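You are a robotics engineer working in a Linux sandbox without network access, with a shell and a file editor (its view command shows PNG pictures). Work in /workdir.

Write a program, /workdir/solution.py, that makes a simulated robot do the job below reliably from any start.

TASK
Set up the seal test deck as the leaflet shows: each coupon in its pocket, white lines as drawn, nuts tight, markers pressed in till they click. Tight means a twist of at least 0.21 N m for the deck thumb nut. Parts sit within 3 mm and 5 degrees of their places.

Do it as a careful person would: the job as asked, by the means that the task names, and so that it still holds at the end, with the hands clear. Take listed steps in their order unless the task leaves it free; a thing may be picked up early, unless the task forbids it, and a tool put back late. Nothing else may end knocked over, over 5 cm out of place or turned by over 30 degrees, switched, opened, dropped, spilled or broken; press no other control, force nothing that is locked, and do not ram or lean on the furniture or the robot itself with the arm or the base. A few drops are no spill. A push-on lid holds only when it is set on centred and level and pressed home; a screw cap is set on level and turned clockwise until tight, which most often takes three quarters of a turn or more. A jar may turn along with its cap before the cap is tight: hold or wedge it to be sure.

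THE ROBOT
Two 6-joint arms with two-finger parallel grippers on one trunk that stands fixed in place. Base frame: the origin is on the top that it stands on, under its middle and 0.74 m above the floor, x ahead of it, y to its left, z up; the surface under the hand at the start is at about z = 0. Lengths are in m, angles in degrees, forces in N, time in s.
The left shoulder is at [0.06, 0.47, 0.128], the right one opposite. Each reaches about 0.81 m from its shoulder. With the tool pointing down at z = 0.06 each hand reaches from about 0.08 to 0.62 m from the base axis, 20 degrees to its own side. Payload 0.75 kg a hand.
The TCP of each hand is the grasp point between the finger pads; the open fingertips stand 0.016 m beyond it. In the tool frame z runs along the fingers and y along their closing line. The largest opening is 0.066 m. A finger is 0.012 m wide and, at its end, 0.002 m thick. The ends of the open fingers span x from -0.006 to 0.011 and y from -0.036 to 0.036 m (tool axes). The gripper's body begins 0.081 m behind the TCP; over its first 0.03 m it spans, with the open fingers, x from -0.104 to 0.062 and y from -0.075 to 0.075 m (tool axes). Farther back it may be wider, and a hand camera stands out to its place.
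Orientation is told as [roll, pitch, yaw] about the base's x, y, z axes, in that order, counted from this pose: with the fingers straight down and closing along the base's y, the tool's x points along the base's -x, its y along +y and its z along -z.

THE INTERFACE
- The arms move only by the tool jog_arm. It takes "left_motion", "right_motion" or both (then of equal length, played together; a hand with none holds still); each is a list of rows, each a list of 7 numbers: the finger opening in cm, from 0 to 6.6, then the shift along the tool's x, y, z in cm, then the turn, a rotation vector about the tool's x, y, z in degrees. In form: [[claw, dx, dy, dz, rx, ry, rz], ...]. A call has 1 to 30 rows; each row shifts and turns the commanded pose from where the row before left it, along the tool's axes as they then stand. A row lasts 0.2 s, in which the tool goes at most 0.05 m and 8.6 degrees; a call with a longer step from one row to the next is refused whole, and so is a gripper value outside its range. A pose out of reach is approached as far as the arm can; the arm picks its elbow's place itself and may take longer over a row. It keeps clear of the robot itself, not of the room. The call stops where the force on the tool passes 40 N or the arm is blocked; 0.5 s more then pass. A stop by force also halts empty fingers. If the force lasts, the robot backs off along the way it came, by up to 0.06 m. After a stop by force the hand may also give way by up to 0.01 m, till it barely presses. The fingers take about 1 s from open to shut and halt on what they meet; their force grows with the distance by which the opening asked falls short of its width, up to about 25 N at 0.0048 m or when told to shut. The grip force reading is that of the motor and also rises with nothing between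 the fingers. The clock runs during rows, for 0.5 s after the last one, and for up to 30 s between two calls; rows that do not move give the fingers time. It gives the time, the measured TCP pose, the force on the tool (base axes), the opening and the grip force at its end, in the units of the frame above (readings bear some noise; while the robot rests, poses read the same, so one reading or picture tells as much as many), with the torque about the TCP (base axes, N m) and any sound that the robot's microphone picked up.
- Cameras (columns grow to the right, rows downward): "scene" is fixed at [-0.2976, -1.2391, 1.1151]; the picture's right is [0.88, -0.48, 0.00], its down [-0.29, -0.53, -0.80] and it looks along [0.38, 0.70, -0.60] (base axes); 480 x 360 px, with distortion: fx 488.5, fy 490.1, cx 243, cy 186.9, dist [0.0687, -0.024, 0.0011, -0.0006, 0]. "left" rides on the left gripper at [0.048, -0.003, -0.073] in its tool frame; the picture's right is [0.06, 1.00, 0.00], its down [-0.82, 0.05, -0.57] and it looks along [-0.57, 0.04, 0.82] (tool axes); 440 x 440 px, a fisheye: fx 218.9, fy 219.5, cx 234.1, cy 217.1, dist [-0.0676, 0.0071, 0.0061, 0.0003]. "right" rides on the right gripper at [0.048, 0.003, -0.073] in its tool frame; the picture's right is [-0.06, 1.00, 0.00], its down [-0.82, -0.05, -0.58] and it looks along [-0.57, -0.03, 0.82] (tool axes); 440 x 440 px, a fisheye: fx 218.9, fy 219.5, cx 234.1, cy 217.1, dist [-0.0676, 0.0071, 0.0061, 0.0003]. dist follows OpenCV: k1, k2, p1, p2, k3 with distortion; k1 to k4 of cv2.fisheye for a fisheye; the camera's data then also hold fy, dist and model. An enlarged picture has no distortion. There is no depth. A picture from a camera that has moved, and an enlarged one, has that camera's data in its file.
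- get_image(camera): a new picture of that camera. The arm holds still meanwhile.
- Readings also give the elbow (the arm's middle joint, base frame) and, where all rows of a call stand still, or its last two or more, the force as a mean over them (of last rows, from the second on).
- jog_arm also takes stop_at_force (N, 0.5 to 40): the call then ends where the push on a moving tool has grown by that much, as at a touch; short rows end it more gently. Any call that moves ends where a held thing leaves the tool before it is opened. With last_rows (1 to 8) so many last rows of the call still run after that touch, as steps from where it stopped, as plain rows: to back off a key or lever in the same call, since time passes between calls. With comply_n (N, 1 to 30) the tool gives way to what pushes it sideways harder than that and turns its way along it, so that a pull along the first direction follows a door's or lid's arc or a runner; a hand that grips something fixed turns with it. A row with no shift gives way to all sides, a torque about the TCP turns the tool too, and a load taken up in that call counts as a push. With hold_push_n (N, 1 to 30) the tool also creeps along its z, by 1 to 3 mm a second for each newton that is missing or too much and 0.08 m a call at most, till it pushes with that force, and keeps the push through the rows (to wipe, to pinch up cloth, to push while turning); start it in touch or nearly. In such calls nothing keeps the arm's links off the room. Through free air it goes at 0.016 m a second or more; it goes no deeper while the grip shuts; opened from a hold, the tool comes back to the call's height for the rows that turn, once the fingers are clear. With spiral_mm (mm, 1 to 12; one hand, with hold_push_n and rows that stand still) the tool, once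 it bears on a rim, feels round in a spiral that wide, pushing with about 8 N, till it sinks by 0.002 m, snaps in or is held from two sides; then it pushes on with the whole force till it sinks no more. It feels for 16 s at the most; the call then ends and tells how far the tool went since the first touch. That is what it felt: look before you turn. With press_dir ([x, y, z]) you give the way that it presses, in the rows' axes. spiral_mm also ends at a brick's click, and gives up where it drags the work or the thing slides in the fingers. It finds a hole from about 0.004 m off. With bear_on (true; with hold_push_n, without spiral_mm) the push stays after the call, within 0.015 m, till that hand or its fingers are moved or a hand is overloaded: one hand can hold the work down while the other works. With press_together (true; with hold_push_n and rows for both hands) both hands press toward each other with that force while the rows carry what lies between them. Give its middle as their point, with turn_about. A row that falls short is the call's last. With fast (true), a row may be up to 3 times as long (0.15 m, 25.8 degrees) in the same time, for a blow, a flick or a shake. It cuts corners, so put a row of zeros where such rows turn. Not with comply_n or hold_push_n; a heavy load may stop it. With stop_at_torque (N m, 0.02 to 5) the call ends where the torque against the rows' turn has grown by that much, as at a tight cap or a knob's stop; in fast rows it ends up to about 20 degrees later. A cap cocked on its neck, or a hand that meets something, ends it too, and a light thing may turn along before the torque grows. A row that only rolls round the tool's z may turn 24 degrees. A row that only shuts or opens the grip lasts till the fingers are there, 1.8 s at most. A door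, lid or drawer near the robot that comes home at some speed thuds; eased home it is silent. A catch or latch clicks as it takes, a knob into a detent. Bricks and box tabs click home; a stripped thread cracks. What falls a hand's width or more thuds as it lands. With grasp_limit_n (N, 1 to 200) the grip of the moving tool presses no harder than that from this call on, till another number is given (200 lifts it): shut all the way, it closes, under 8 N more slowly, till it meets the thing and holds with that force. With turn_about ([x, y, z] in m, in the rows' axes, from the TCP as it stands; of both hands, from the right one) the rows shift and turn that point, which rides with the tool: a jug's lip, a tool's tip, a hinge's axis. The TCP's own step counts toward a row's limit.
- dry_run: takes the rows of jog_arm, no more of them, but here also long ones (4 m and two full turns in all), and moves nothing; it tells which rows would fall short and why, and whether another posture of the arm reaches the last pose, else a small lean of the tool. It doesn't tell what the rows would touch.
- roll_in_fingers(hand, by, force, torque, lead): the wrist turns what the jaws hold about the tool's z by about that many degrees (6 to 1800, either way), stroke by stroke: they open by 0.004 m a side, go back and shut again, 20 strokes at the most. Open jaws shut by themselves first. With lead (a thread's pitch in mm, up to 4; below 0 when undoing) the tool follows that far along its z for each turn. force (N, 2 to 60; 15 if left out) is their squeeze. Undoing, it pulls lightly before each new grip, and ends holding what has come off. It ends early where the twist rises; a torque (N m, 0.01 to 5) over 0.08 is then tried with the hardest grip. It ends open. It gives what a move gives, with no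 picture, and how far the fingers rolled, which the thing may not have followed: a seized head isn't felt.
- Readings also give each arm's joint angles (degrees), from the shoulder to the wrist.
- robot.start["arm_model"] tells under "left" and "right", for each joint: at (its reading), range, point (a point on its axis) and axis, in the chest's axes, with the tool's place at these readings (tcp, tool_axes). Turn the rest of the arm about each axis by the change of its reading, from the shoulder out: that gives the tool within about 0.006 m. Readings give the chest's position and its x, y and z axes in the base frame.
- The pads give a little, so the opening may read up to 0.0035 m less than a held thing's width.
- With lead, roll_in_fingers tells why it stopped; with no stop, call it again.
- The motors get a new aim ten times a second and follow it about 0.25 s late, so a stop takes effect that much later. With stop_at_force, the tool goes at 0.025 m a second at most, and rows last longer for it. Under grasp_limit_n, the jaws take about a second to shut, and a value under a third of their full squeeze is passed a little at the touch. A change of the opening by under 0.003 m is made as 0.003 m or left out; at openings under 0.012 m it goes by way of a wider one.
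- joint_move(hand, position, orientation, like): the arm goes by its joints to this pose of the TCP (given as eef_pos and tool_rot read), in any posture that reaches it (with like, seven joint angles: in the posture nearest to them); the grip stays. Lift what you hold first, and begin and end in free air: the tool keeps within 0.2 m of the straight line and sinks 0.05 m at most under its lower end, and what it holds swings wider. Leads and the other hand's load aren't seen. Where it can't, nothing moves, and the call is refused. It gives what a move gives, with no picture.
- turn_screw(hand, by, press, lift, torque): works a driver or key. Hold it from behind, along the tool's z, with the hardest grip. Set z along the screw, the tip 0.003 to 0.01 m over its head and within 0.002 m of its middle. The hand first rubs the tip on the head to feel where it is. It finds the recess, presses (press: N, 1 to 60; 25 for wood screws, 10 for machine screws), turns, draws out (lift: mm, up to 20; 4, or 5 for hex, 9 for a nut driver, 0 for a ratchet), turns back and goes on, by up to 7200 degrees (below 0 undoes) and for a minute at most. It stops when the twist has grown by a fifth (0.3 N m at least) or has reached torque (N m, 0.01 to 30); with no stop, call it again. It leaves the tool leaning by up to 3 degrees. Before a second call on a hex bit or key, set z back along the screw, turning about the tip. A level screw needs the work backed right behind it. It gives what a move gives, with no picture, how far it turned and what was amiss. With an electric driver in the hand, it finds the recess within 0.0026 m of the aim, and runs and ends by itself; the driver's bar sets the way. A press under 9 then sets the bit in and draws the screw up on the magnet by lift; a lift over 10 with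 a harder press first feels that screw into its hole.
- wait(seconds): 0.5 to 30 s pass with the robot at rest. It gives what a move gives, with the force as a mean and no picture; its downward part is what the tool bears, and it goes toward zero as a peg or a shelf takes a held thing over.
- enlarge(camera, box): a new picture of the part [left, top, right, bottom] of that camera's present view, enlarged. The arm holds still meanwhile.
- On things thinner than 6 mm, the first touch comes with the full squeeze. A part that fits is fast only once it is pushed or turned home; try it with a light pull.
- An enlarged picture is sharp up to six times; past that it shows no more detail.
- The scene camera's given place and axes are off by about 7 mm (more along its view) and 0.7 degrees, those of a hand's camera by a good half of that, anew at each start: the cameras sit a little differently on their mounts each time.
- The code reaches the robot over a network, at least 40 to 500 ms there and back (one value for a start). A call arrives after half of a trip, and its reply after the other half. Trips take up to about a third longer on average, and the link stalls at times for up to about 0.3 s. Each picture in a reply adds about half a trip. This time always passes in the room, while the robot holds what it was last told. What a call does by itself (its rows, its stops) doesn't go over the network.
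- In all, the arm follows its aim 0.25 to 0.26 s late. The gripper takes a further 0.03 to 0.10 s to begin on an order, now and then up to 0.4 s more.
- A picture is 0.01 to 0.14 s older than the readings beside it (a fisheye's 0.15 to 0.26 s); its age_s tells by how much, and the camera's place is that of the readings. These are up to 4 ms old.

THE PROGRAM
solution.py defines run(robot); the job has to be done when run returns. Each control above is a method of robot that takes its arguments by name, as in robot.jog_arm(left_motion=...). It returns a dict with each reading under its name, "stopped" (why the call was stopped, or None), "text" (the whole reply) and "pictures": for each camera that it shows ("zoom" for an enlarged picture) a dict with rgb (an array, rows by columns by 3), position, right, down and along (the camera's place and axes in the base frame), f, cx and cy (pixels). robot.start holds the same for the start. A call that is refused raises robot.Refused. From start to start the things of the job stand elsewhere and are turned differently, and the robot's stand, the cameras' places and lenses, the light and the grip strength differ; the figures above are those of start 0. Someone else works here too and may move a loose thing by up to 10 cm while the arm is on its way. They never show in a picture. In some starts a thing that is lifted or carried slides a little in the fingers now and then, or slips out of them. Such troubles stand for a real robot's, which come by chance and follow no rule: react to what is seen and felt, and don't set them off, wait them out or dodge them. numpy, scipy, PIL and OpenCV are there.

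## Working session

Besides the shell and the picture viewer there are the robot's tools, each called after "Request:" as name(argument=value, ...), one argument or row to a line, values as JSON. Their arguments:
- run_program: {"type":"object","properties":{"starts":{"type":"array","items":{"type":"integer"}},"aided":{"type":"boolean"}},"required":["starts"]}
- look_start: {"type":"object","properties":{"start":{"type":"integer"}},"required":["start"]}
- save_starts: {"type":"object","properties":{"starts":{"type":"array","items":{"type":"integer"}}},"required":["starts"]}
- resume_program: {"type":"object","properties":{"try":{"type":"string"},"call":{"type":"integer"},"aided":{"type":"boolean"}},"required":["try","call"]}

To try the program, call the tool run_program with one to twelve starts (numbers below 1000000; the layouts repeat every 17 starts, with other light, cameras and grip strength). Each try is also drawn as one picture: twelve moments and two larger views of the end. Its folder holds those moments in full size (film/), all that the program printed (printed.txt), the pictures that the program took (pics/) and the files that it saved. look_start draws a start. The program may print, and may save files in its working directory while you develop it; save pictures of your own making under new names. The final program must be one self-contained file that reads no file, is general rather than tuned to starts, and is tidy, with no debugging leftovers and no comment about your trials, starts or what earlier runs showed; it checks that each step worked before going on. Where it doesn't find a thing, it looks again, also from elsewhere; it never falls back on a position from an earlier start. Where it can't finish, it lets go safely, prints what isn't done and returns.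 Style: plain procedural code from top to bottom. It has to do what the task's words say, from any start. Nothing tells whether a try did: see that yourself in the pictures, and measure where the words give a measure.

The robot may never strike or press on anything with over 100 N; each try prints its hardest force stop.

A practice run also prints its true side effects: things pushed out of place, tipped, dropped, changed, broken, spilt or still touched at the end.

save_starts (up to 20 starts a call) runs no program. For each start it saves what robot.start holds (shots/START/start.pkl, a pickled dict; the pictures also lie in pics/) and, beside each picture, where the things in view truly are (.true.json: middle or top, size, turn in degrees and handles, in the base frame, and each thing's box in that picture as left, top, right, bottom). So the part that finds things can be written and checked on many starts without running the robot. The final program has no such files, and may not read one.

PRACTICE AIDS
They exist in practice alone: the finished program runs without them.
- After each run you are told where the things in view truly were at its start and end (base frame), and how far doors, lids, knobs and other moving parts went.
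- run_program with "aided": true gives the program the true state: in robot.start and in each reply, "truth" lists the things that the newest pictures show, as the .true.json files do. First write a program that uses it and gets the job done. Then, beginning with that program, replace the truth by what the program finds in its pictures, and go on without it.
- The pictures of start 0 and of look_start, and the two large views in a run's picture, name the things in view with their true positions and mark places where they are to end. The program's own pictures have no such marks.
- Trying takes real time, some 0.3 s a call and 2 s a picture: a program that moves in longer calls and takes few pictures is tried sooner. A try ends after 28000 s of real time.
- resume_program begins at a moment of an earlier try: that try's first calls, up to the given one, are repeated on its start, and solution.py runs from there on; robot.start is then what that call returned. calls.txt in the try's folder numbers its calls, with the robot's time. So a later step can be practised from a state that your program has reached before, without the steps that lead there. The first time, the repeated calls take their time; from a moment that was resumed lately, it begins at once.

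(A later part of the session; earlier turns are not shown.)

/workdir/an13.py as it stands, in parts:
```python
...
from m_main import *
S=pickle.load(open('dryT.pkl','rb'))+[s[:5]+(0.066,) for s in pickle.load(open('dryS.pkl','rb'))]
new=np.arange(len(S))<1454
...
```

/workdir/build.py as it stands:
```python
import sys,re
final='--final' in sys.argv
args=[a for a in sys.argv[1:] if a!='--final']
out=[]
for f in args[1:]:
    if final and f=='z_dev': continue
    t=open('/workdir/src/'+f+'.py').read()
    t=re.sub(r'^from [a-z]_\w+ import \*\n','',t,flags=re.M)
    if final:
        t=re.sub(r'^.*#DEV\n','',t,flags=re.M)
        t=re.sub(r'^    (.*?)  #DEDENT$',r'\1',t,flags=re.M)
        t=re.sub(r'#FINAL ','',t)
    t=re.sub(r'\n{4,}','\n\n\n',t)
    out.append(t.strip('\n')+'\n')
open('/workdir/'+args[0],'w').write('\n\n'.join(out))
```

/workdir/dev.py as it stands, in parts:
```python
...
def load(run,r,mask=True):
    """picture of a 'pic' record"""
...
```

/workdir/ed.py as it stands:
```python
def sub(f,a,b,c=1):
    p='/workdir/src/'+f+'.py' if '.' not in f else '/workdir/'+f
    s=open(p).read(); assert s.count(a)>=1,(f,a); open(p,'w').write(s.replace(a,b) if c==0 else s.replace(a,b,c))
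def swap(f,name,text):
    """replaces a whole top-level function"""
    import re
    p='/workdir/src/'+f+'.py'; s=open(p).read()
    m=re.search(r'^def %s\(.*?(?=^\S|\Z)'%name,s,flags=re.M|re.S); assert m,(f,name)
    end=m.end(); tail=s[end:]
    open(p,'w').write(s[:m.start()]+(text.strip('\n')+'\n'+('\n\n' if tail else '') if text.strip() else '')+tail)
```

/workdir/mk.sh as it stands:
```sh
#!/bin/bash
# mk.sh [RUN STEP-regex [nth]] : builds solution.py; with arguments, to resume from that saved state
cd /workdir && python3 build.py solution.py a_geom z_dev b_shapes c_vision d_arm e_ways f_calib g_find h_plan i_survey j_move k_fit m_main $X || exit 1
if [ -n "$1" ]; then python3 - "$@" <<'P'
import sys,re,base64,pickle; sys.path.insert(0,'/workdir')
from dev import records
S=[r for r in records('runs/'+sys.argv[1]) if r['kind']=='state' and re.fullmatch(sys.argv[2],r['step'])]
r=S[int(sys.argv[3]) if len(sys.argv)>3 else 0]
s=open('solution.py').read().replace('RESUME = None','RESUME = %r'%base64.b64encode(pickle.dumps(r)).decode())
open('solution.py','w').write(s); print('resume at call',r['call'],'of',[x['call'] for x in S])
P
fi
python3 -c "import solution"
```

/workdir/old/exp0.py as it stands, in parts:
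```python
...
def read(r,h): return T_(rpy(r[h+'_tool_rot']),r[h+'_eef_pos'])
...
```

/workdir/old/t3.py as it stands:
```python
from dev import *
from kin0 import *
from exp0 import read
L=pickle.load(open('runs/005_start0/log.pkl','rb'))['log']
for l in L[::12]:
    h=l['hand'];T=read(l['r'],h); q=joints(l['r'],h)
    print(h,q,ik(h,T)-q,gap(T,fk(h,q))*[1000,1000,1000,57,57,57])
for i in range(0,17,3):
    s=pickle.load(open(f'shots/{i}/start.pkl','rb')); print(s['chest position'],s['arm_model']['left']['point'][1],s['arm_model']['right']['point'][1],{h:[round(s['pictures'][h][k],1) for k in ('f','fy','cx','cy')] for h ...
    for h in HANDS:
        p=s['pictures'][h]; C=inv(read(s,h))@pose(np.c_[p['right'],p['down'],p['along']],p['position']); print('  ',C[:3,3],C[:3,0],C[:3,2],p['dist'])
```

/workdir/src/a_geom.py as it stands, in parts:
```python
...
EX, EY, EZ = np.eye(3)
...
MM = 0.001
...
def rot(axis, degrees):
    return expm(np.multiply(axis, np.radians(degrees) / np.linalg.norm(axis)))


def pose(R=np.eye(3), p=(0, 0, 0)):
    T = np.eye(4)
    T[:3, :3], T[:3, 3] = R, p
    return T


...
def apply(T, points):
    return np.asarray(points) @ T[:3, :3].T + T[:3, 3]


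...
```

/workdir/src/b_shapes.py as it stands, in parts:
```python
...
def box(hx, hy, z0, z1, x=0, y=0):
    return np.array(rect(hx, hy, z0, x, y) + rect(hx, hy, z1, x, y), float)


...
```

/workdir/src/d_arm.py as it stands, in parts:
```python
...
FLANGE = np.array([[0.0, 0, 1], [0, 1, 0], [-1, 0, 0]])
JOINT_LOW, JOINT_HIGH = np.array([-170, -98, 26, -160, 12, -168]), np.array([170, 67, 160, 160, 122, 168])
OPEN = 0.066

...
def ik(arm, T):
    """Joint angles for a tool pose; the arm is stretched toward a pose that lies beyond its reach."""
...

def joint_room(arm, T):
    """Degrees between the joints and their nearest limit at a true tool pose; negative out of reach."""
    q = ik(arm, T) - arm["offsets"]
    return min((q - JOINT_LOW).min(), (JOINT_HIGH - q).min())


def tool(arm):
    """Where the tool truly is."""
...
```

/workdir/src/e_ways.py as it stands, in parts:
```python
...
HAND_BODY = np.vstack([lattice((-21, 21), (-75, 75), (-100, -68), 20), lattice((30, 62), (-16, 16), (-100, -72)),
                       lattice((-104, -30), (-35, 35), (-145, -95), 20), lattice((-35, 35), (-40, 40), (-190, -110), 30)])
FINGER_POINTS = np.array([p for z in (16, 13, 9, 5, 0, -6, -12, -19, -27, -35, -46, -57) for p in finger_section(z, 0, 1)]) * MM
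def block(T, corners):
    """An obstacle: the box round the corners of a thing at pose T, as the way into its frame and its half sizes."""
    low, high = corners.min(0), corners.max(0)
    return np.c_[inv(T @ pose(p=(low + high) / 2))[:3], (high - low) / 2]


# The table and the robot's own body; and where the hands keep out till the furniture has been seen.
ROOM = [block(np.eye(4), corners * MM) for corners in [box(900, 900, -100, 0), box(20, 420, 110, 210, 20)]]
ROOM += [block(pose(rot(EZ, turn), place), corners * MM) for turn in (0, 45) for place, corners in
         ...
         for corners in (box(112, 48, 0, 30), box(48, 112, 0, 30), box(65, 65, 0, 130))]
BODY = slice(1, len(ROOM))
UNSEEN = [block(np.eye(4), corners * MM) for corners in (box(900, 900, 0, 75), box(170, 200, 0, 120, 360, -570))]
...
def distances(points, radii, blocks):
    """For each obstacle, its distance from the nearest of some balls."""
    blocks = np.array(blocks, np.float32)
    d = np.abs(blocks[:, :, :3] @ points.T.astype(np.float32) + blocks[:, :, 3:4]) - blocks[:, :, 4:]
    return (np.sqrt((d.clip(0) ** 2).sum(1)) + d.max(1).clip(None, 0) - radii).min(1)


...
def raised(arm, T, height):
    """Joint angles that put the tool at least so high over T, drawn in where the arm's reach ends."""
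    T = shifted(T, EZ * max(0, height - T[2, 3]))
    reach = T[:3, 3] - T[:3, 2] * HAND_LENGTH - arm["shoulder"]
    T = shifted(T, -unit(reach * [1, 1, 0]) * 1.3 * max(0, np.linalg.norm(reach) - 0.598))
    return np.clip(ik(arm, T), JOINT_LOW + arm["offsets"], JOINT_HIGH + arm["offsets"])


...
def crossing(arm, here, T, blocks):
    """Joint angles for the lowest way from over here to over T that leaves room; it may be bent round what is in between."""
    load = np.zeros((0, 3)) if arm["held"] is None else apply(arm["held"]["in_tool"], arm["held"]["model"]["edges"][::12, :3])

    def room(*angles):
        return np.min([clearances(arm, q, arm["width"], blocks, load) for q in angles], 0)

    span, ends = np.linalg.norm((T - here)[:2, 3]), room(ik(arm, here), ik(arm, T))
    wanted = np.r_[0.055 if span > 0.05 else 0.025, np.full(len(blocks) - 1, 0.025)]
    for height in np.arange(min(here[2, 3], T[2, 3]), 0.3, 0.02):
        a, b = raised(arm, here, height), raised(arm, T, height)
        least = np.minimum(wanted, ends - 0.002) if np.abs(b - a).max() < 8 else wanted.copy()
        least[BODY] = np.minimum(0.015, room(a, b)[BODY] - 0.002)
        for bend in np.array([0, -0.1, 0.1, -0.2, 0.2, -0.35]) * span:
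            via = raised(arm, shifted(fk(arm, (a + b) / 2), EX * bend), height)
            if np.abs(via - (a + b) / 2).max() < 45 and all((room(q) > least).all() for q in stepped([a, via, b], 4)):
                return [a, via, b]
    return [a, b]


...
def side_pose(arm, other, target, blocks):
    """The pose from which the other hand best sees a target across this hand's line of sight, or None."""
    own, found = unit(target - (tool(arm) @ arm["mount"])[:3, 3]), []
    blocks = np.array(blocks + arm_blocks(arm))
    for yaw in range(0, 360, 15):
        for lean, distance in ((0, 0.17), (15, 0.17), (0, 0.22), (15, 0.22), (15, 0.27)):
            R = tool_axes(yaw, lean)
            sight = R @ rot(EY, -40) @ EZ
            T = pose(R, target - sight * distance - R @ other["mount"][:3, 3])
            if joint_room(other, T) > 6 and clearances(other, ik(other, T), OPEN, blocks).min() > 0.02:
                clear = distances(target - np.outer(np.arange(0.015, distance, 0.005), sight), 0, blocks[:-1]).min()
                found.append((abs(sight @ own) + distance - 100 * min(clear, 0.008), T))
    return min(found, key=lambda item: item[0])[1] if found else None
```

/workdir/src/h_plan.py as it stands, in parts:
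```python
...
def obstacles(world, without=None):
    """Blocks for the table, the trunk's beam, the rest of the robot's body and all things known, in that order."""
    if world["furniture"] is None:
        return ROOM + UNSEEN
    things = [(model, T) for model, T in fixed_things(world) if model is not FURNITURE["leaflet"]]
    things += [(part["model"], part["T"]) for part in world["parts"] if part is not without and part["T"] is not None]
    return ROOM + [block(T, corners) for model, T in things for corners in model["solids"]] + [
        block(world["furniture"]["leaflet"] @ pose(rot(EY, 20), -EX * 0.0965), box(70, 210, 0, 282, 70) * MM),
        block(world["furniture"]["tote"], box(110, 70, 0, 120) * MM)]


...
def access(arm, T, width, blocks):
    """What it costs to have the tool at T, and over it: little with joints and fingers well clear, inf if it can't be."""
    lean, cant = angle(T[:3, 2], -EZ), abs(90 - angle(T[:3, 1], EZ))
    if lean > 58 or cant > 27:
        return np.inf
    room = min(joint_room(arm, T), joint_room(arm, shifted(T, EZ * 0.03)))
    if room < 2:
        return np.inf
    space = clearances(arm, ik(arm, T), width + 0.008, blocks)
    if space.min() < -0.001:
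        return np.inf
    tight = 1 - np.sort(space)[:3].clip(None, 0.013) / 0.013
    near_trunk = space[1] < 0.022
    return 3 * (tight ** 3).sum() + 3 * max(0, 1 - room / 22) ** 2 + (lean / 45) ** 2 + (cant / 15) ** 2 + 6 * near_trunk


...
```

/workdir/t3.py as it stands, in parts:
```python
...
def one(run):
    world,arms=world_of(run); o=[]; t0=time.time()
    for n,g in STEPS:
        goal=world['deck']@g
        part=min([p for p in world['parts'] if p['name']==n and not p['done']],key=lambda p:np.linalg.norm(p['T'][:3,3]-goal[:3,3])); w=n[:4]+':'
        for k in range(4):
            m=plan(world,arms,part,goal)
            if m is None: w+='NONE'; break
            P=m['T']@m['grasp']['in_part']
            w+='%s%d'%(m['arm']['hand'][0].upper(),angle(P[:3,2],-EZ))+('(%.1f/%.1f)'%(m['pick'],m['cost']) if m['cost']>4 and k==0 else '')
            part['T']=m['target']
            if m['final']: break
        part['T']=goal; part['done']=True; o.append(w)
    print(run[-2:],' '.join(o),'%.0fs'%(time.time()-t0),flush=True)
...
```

View /workdir/v/a.png

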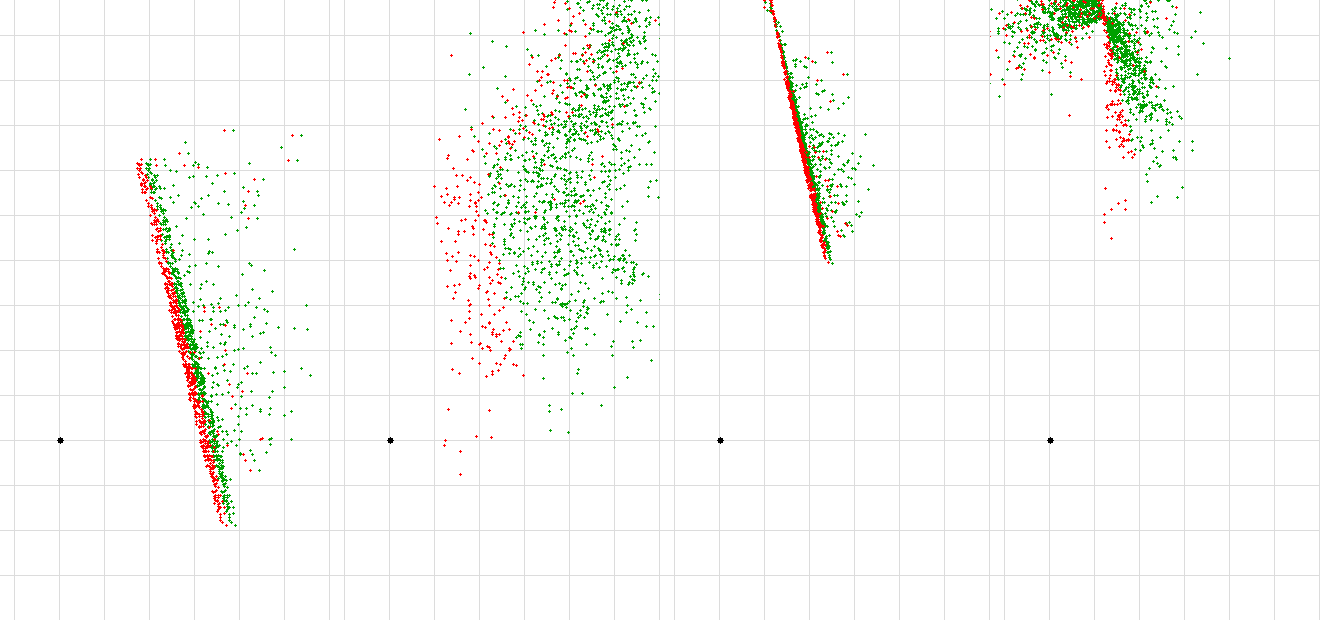

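```bash
cd /workdir && export OMP_NUM_THREADS=1 OPENBLAS_NUM_THREADS=1 && cat > an14.py <<'E'
from dev import *
from m_main import *
from scipy.optimize import minimize
S=pickle.load(open('dryT.pkl','rb'))+[s[:5]+(0.066,) for s in pickle.load(open('dryS.pkl','rb'))]
Q=np.array([ik(dict(shoulder=np.array([0.06,0.47*s[1],0.128])),s[4])*[s[1],1,1,1,1,1] for s in S])
keep_=Q[:,0]>-77.2; new=(np.arange(len(S))<1454)[keep_]; S=[s for s,k in zip(S,keep_) if k]; Q=Q[keep_]
y=np.array([s[0] for s in S]); Ts=np.array([s[4] for s in S]); side=np.array([s[1] for s in S]); M=np.c_[np.ones(len(S)),side,np.ones(len(S))]
def rep(d,name):
    print(name,'missed',(y&(d>0)).sum(),'>5',(y&(d>0.005)).sum(),'>10',(y&(d>0.01)).sum(),'>20',(y&(d>0.02)).sum(),'| false',(~y&(d<0)).sum(),'<-10',(~y&(d<-0.01)).sum(),'<-20',(~y&(d<-0.02)).sum(),'of',y.sum(),(~y).sum())
def pts(s):
    f=FINGER_POINTS+EY*s[5]/2
    return np.vstack([apply(s[4],np.vstack([f,f*[1,-1,1],HAND_BODY])),np.linspace(s[3],s[2],8)])
P=np.array([pts(s) for s in S]); rad=np.repeat([0,0.008,0.045],[2*len(FINGER_POINTS),len(HAND_BODY),8])
def D(B): return np.array([distances(p,rad,B).min() for p in P])
rep(D(ROOM[1:]),'now')
base=D(ROOM[6:]); rep(base,'bases only')
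def col(r,z0,z1): return [block(pose(rot(EZ,t)),box(r,r*0.414,z0,z1)*MM) for t in (0,45,90,135)]
for r0,h,r1 in ((55,50,25),(55,70,35),(60,60,45),(55,600,55),(65,600,65),(75,600,75)):
    d=np.minimum(base,D(col(r0,0,h)+col(r1,0,600))); rep(d,str((r0,h,r1)))
d=np.minimum(base,D(col(55,0,600)))
for i in np.nonzero(y&(d>0.008))[0]: print(new[i],np.round(d[i],3),np.round(base[i],3),np.round(Ts[i][:3,3]*M[i],3),np.round(Ts[i][:3,2]*M[i],2),np.round(Ts[i][:3,0]*M[i],2),np.round(Q[i]))
E
python3 an14.py
```

```text
now missed 51 >5 25 >10 12 >20 4 | false 821 <-10 678 <-20 526 of 257 2441
bases only missed 90 >5 61 >10 46 >20 38 | false 49 <-10 13 <-20 1 of 257 2441
(55, 50, 25) missed 64 >5 31 >10 12 >20 4 | false 79 <-10 14 <-20 1 of 257 2441
(55, 70, 35) missed 62 >5 29 >10 12 >20 4 | false 91 <-10 19 <-20 1 of 257 2441
(60, 60, 45) missed 58 >5 27 >10 12 >20 4 | false 132 <-10 39 <-20 2 of 257 2441
(55, 600, 55) missed 58 >5 28 >10 12 >20 4 | false 171 <-10 67 <-20 16 of 257 2441
(65, 600, 65) missed 56 >5 27 >10 12 >20 4 | false 240 <-10 131 <-20 47 of 257 2441
(75, 600, 75) missed 56 >5 27 >10 12 >20 4 | false 314 <-10 203 <-20 108 of 257 2441
True 0.021 0.021 [0.128 0.325 0.025] [-0.65 -0.07 -0.76] [-0.75 -0.08  0.66] [-33.   2. 144. -26.  70. -22.]
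True 0.014 0.014 [0.098 0.325 0.032] [-0.78  0.07 -0.63] [-0.62  0.06  0.78] [-39.   8. 142. -27.  77. -17.]
False 0.014 0.014 [0.173 0.515 0.058] [-0.32 -0.14 -0.94] [-0.86 -0.37  0.35] [ 22. -20. 148.  -1.  72.  -1.]
False 0.014 0.014 [0.177 0.369 0.067] [ 0.24  0.49 -0.84] [0.21 0.81 0.54] [-71. -14. 146.  24.  74.  24.]
False 0.012 0.012 [0.132 0.332 0.025] [ 0. -0. -1.] [-0.91  0.42 -0.  ] [-62. -24. 156.   0.  48.  38.]
False 0.011 0.011 [0.213 0.543 0.033] [-0. -0. -1.] [ 0.07 -1.    0.  ] [ 25. -22. 153.  -0.  49.  69.]
False 0.016 0.016 [0.171 0.349 0.029] [ 0. -0. -1.] [-0.  1. -0.] [-48. -23. 154.   0.  48.  42.]
False 0.027 0.027 [0.17  0.499 0.09 ] [-0.45 -0.21 -0.87] [ 0.79  0.36 -0.5 ] [ 19. -18. 142.  -3.  86. 176.]
False 0.044 0.044 [0.237 0.563 0.144] [ 0.56 -0.44 -0.71] [ 0.56 -0.44  0.71] [ 70. -25. 143.  43.  82.  58.]
False 0.023 0.023 [0.191 0.486 0.062] [-0.47 -0.25 -0.85] [ 0.42  0.78 -0.47] [  16.   -9.  141.    6.   79. -142.]
False 0.009 0.009 [0.198 0.497 0.08 ] [-0. -0. -1.] [-0.63 -0.78  0.  ] [ 11. -37. 151.  -0.  66. -40.]
False 0.014 0.014 [0.148 0.332 0.027] [-0.5  -0.1  -0.86] [ 0.85  0.16 -0.51] [ -32.   -5.  146.   23.   64. -151.]
False 0.014 0.014 [0.217 0.449 0.048] [ 0. -0. -1.] [-0.8 -0.6 -0. ] [ -8. -28. 153.   0.  55.  45.]
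```

```bash
cd /workdir && export OMP_NUM_THREADS=1 OPENBLAS_NUM_THREADS=1 && grep -n "JOINT_LOW\|JOINT_HIGH" src/*.py && python3 - <<'E'
from ed import *
sub('d_arm','''JOINT_LOW, JOINT_HIGH = np.array([-170, -98, 26, -160, 12, -168]), np.array([170, 67, 160, 160, 122, 168])
''','''# The joints' least and greatest angles; the trunk keeps each shoulder from turning far inward.
JOINT_RANGES = dict(left=np.array([[-76.5, -98, 26, -160, 12, -168], [170, 67, 160, 160, 122, 168]]),
                    right=np.array([[-170, -98, 26, -160, 12, -168], [76.5, 67, 160, 160, 122, 168]]))
''')
swap('d_arm','joint_room','''
def joint_room(arm, T):
    """Degrees between the joints and their nearest limit at a true tool pose; negative out of reach.
    The shoulder's count threefold, as they carry the tool far."""
    q, (low, high) = ik(arm, T) - arm["offsets"], JOINT_RANGES[arm["hand"]]
    return (np.minimum(q - low, high - q) * [3, 1, 1, 1, 1, 1]).min()
''')
sub('e_ways','np.clip(ik(arm, T), JOINT_LOW + arm["offsets"], JOINT_HIGH + arm["offsets"])','np.clip(ik(arm, T), *(JOINT_RANGES[arm["hand"]] + arm["offsets"]))')
s=open('src/e_ways.py').read()
a=s.index("ROOM = ["); b=s.index("BODY = slice")
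s=s[:a]+'''ROOM = [block(np.eye(4), corners * MM) for corners in (box(900, 900, -100, 0), box(30, 30, 0, 600))]
ROOM += [block(pose(rot(EZ, turn)), box(57, 24, 0, 60) * MM) for turn in (0, 45, 90, 135)]
ROOM += [block(pose(rot(EZ, turn), (0.055, y, 0)), corners * MM) for turn in (0, 45) for y in (0.47, -0.47)
         for corners in (box(112, 48, 0, 30), box(48, 112, 0, 30), box(65, 65, 0, 130))]
'''+s[b:]
open('src/e_ways.py','w').write(s)
sub('e_ways','least[BODY] = np.minimum(0.015, room(a, b)[BODY] - 0.002)','least[BODY] = np.minimum(wanted, room(a, b) - 0.002)[BODY]')
sub('h_plan','''    near_trunk = space[1] < 0.022
''','')
sub('h_plan',' + 6 * near_trunk','')
sub('h_plan',"""Blocks for the table, the trunk's beam, the rest of the robot's body and all things known, in that order.""","""Blocks for the table, the robot's body and all things known, in that order.""")
sub('t3.py',"""+('(%.1f/%.1f)'%(m['pick'],m['cost']) if m['cost']>4 and k==0 else '')""","""+('(%.1f)'%(m['cost']) if m['cost']>4 and k==0 else '')+('' if m['final'] else '[%d,%d]'%tuple(m['target'][:2,3]*100))""")
E
python3 t14.py; python3 t3.py | sort > /tmp/new.txt; cat /tmp/new.txt
```

```text
src/d_arm.py:6:JOINT_LOW, JOINT_HIGH = np.array([-170, -98, 26, -160, 12, -168]), np.array([170, 67, 160, 160, 122, 168])
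src/d_arm.py:38:    return min((q - JOINT_LOW).min(), (JOINT_HIGH - q).min())
src/e_ways.py:53:    return np.clip(ik(arm, T), JOINT_LOW + arm["offsets"], JOINT_HIGH + arm["offsets"])
281
top [0.092 0.096 0.106 0.115 0.127 0.155 0.19  0.299]
table [0.055 0.061 0.071 0.078 0.088 0.097 0.12  0.199]
body [0.038 0.092 0.127 0.171 0.196 0.21  0.216 0.226]
things [0.005 0.026 0.029 0.034 0.041 0.047 0.05  0.058]
dt [0.019 0.021 0.033 0.065 0.105 0.132 0.154 0.285]
minx [0.109 0.202 0.236 0.333 0.38  0.4   0.423 0.461]
length [0.18  0.239 0.305 0.388 0.47  0.537 0.607 0.935]
17 ramp:L13 dome:R7 barr:L19 step:R0 flat:L0 groo:R19 ridg:R0 cone:L20 bar:R1 nut:L1 nut:L55(11.8)[23,-10]R42[23,-12]R0 mark:L33(5.9) mark:L14(9.3)[18,8]R30 19s
18 ramp:L0 dome:R29 barr:L9 step:R0 flat:L9 groo:R30 ridg:R10 cone:L10 bar:R25 nut:L0 nut:L12[23,-6]R0 mark:L34(5.5) mark:L37(8.9) 11s
19 ramp:L0 dome:R9 barr:L19 step:R0 flat:L0 groo:R20 ridg:R0 cone:L8 bar:R1 nut:L1 nut:L10[20,-6]R0 mark:L32(6.7) mark:L13(12.8)[18,8]R48 11s
20 ramp:L0 dome:R7 barr:L19 step:R0 flat:L0 groo:R9 ridg:R10 cone:L12 bar:R1 nut:L3 nut:L11[20,-6]R0 mark:L32(4.9) mark:L14(9.4)[17,-7]R36 8s
21 ramp:L11 dome:R17 barr:L19 step:R0 flat:L0 groo:R20 ridg:R0 cone:L20 bar:R9 nut:L1 nut:L10[23,-6]R0 mark:L33 mark:L14(9.5)[18,8]R30 8s
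22 ramp:L9 dome:R21 barr:L19 step:R0 flat:L3 groo:R20 ridg:R0 cone:L29 bar:R10 nut:L0 nut:L9[23,-6]R0 mark:L27 mark:L11(10.6)[21,8]R36 8s
23 ramp:L13 dome:R0 barr:L29 step:R0 flat:L5 groo:R9 ridg:R0 cone:L18 bar:R1 nut:L3 nut:L11[20,-6]R0 mark:L38(4.7) mark:L12(10.0)[17,7]R42 13s
24 ramp:L0 dome:R29 barr:L9 step:R0 flat:L0 groo:R29 ridg:R0 cone:L9 bar:R19 nut:L6 nut:L4[20,-6]R0 mark:L12(10.7)[18,17]L30 mark:L15(11.3)[17,7]R42 12s
25 ramp:L10 dome:R18 barr:L29 step:R1 flat:L1 groo:R14 ridg:R0 cone:L29 bar:R10 nut:L1 nut:L24[23,-6]R0 mark:L36 mark:L5(8.8)[21,8]R30 8s
26 ramp:L0 dome:R8 barr:L19 step:R0 flat:L0 groo:R19 ridg:R30 cone:L19 bar:R1 nut:L0 nut:L20(9.1)[19,4]L54[20,-12]R0 mark:L54(9.1) mark:L13(10.4)[17,7]R36 19s
27 ramp:L0 dome:R9[23,6]L0 barr:L0 step:R19 flat:L12 groo:R9[23,6]L0 ridg:R20 cone:L0 bar:R23(5.6) nut:L1 nut:L1[23,6]R0 mark:L11(9.3)[22,19]L36 mark:L45(6.4) 16s
28 ramp:L0 dome:R12 barr:L19 step:R0 flat:L0 groo:R20 ridg:R0 cone:L19 bar:R1 nut:L8 nut:L10[20,-6]R0 mark:L39(9.1) mark:L12(10.2)[17,7]R36 11s
29 ramp:L39(7.4)[20,6]L0 dome:R19 barr:L20 step:R0 flat:L10 groo:R20 ridg:R0 cone:L19 bar:R9 nut:L0 nut:L9[23,-6]R0 mark:L44(4.4) mark:L1(9.1)[21,8]R42 10s
30 ramp:L0 dome:R8 barr:L19 step:R0 flat:L0 groo:R16 ridg:R8 cone:L19 bar:R11 nut:L0 nut:L21(8.5)[15,13]L42[20,-14]R0 mark:L33(5.4) mark:L12(10.2)[18,8]R30 20s
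31 ramp:L9 dome:R9 barr:L19 step:R0 flat:L8 groo:R20 ridg:R0 cone:L29 bar:R1 nut:L9 nut:L4[20,-6]R0 mark:L38(4.8) mark:L13(9.1)[18,8]R30 8s
32 ramp:L0 dome:R18 barr:L19 step:R0 flat:L0 groo:R19 ridg:R0 cone:L19 bar:R9 nut:L1 nut:L11[20,-6]R0 mark:L39(5.1) mark:L12(9.2)[18,8]R30 8s
33 ramp:L0 dome:R20 barr:L19 step:R8 flat:L15 groo:R20 ridg:R0 cone:L29 bar:R9 nut:L2 nut:L10[23,-6]R0 mark:L37(4.5) mark:L16(9.6)[22,8]R30 8s
```

```bash
cd /workdir && export OMP_NUM_THREADS=1 OPENBLAS_NUM_THREADS=1 && mv src src_new && cp -r old/src_1240 src && python3 t3.py | sort > /tmp/old.txt; rm -r src && mv src_new src; cut -d' ' -f1,10- /tmp/old.txt; diff <(cut -d' ' -f1-9 /tmp/old.txt) <(cut -d' ' -f1-9 /tmp/new.txt)
```

```text
17 bar:R1 nut:L1 nut:L55(11.8)[23,-10]R42[20,-6]R0 mark:L33(5.9) mark:L14(9.3)[15,17]R42 23s
18 bar:R25 nut:L0 nut:L0[23,-6]R0 mark:L34(5.5) mark:L31(8.2) 13s
19 bar:R1 nut:L1 nut:L9[20,-6]R0 mark:L32(6.7) mark:L13(12.8)[15,17]R42 13s
20 bar:R1 nut:L3 nut:L11[20,-6]R0 mark:L32(4.9) mark:L14(10.0)[17,-7]R36 9s
21 bar:R9 nut:L1 nut:L1[23,-6]R0 mark:L33 mark:L14(9.5)[17,7]R36 9s
22 bar:R10 nut:L0 nut:L22[23,-6]R0 mark:L27 mark:L11(10.6)[15,17]R42 9s
23 bar:R1 nut:L3 nut:L11[20,-6]R0 mark:L38(4.7) mark:L12(10.0)[17,7]R36 15s
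24 bar:R19 nut:L6 nut:L4[20,-6]R0 mark:L12(10.1)[17,14]L42 mark:L15(11.3)[17,7]R36 13s
25 bar:R10 nut:L1 nut:L24[23,-6]R0 mark:L36 mark:L5(8.8)[21,8]R30 9s
26 bar:R1 nut:L0 nut:L5(10.2)[19,-13]L42[20,-6]R0 mark:L54(9.1) mark:L13(10.5)[17,7]R36 25s
27 bar:R23(5.6) nut:L1 nut:L1[20,-3]R0 mark:L11(9.3)[22,19]L36 mark:L33(5.9) 18s
28 bar:R1 nut:L8 nut:L10[20,-6]R0 mark:L39(9.1) mark:L12(10.2)[15,17]R36 13s
29 bar:R9 nut:L0 nut:L2[23,-6]R0 mark:L44(4.4) mark:L1(9.1)[23,-8]R30 11s
30 bar:R11 nut:L0 nut:L6(9.3)[15,13]L42[20,-6]R0 mark:L33(5.4) mark:L12(10.2)[15,17]R42 22s
31 bar:R1 nut:L9 nut:L4[20,-6]R0 mark:L38(4.8) mark:L13(9.2)[17,7]R36 11s
32 bar:R9 nut:L1 nut:L11[20,-6]R0 mark:L39(5.1) mark:L12(9.2)[15,17]R42 9s
33 bar:R9 nut:L2 nut:L1[23,-6]R0 mark:L37(4.5) mark:L16(9.6)[22,8]R30 9s
10,11c10,11
< 26 ramp:L0 dome:R8 barr:L19 step:R0 flat:L0 groo:R19 ridg:R50(13.3) cone:L19
< 27 ramp:L0 dome:R0[20,-3]L0 barr:L0 step:R19 flat:L12 groo:R0[20,-3]L0 ridg:R20 cone:L0
---
> 26 ramp:L0 dome:R8 barr:L19 step:R0 flat:L0 groo:R19 ridg:R30 cone:L19
> 27 ramp:L0 dome:R9[23,6]L0 barr:L0 step:R19 flat:L12 groo:R9[23,6]L0 ridg:R20 cone:L0
15c15
< 31 ramp:L19(4.4)[17,12]L0 dome:R9 barr:L19 step:R0 flat:L8 groo:R20 ridg:R0 cone:L29
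---
> 31 ramp:L9 dome:R9 barr:L19 step:R0 flat:L8 groo:R20 ridg:R0 cone:L29
```

```bash
cd /workdir && export OMP_NUM_THREADS=1 OPENBLAS_NUM_THREADS=1 && W=150 ./lg 027_start61 1020 1110 'LOST|find|===|way' ; ./mk.sh 027_start61 "marker" -1
```

```text
[1027 2090s p154] LOST marker [0.201 0.022 0.243] 0.0
[1077 2218s p176] find marker [([78.0, 89.0, 6.0], 87, (0.71)), ([508.0, -390.0, -2.0], 4, (0.36))]
resume at call 1307 of [968, 992, 993, 1013, 1030, 1077, 1123, 1169, 1215, 1261, 1307]
```

```bash
cd /workdir && export OMP_NUM_THREADS=1 OPENBLAS_NUM_THREADS=1 && ./mk.sh 027_start61 "marker" 5
```

```text
resume at call 1077 of [968, 992, 993, 1013, 1030, 1077, 1123, 1169, 1215, 1261, 1307]
```

Request:
resume_program(
  try="027_start61",
  call=1077,
  aided=true,
)

```text
start 61: the program ran to its end; ended at 2308 s after 42 calls; force stops 0; side effects: none; picture: runs/029_start61/film.png
truly, at the start (base frame, m): deck plate middle [0.39, 0.088, 0.021], turned -90.0 degrees; ramp coupon middle [0.243, 0.366, 0.028], turned 177.0 degrees; dome coupon middle [0.38, -0.234, 0.026], turned -90.0 degrees; barrel coupon middle [0.36, 0.389, 0.027], turned -90.0 degrees; step coupon middle [0.373, -0.148, 0.027], turned -45.0 degrees; groove coupon middle [0.207, -0.203, 0.018], turned -32.0 degrees; flat coupon middle [0.26, 0.256, 0.019], turned -9.0 degrees; ridge coupon middle [0.457, -0.14, 0.027], turned -115.0 degrees; cone coupon middle [0.479, 0.385, 0.027], turned -11.0 degrees; clamp bar middle [0.266, -0.36, 0.031], turned -180.0 degrees; deck thumb nut middle [0.402, 0.534, 0.014], turned -177.0 degrees; tracking marker middle [0.358, 0.464, 0.016], turned -131.0 degrees; deck thumb nut middle [0.587, 0.457, 0.014], turned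 154.0 degrees; tracking marker middle [0.208, 0.266, 0.008], turned 91.0 degrees; coupon board middle [0.37, 0.399, 0.011], turned -90.0 degrees; clamp board middle [0.37, -0.224, 0.008], turned -90.0 degrees
truly, at the end (base frame, m): deck plate middle [0.389, 0.087, 0.021], turned -91.0 degrees; ramp coupon middle [0.423, 0.174, 0.032], turned -91.0 degrees; dome coupon middle [0.423, 0.116, 0.03], turned -1.0 degrees; barrel coupon middle [0.422, 0.058, 0.031], turned 89.0 degrees; step coupon middle [0.421, 0.0, 0.031], turned -1.0 degrees; groove coupon middle [0.355, 0.174, 0.03], turned -91.0 degrees; flat coupon middle [0.355, 0.116, 0.027], turned 0.0 degrees; ridge coupon middle [0.355, 0.058, 0.031], turned -1.0 degrees; cone coupon middle [0.354, 0.0, 0.031], turned 179.0 degrees; clamp bar middle [0.388, 0.086, 0.047], turned -91.0 degrees; deck thumb nut middle [0.387, -0.055, 0.043], turned 66.0 degrees; tracking marker middle [0.444, 0.228, 0.042], turned 77.0 degrees; deck thumb nut middle [0.39, 0.229, 0.043], turned 25.0 degrees; tracking marker middle [0.333, -0.055, 0.042], turned -40.0 degrees; teal t-shirt middle [0.353, -0.487, 0.036], its own corners (two of the hem, then the upper outer ends) [[0.357, -0.567, 0.005], [0.349, -0.494, 0.005], [0.451, -0.438, 0.005], [0.276, -0.542, 0.005]], the middle of its top edge [0.376, -0.403, 0.009], 20% lying open; soft goods tote middle [0.362, -0.49, 0.045], turned -90.0 degrees
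```

```bash
cd /workdir && export OMP_NUM_THREADS=1 OPENBLAS_NUM_THREADS=1 && W=170 ./lg 029_start61 0 2000 '===|way|stop|hold|inspect|LOST|grasp' ; ./mk.sh; cat cov.py; grep -n "WORK_AREA" src/*.py
```

```text
[1077 0s p0] === marker right final 4.3 lean 49 grasp 21
[1081 2226s p2] inspect marker 0.87 ([0.1, 0.2, 1.8], 'turned 0.6 tilt 86.5')
[1089 2240s p2] at grasp [ 0.9 -0.1 -0.4] [ 0.8 0.6 -1.1] 0.04
[1097 2255s p6] hold 0.58 [ 2. 0.2 -0.1] [ 0.1 -0.2 0.1] w 0.0126 [(0.54), (0.54), (0.54), (0.54), (0.54), (0.54), (0.54)]
from dev import *
import f_calib as F, z_dev
from f_calib import *
z_dev.tool=tool; DEV['quiet']=True
class R: start=pickle.load(open('shots/0/start.pkl','rb'))
arms={h:new_arm(R,h) for h in HANDS}
V=[((0.43,0.42,0.22),0,5),((0.45,0.27,0.22),20,10),((0.30,0.40,0.22),0,-15),((0.27,0.22,0.22),-20,-10),((0.21,0.22,0.22),-120,0),((0.32,0.38,0.22),-160,10),((0.38,0.40,0.22),90,5),((0.40,0.32,0.22),-90,-10)]
ims=[]
for h in HANDS:
    arm=arms[h]; s=arm['side']; tot=0
    for p,yaw,lean in DECK_VIEWS+V:
        T=pose(tool_axes(s*yaw,lean),np.array(p)*[1,s,1]); print(h,p,yaw,lean,np.round(ik(arm,T)),round(joint_room(arm,T)))
        pic=prepared(R.start['pictures'][h]); pic['T']=T@arm['mount']; mask_hand(pic,T,0.066)
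        v=from_above(pic,pic['free'],0.02)[1]&(np.linalg.norm(GRID_POINTS-pic['T'][:2,3],axis=2)<0.27)
        tot=tot+v
    ims.append(cv2.applyColorMap((np.minimum(tot,6)*42).astype(np.uint8),cv2.COLORMAP_JET)[::-1,::-1].copy())
    for x in (0.1,0.3,0.5,0.65):
        for y in np.arange(-0.6,0.61,0.2): cv2.circle(ims[-1],(int(539-(y+0.81)/GRID),int(269-(x+0.05)/GRID)),2,(255,255,255),-1)
pic=prepared(R.start['pictures']['left']); mask_hand(pic,tool(arms['left']),0.066)
ims.append(cv2.rotate((pic['rgb'][:,:,::-1]*(0.5+0.5*pic['free'][...,None])+60*(1-pic['free'][...,None])*np.array([1,0,0])).astype(np.uint8),1))
mont(ims,3,'v/a.png')
src/g_find.py:7:WORK_AREA = ((np.abs(GRID_POINTS - [0.37, 0]) < [0.34, 0.66]).all(2) & (np.linalg.norm(GRID_POINTS, axis=2) > 0.07)
src/g_find.py:212:    like = (likeness(tint, model["colour"], usual) * shown * WORK_AREA).astype(np.float32)
```

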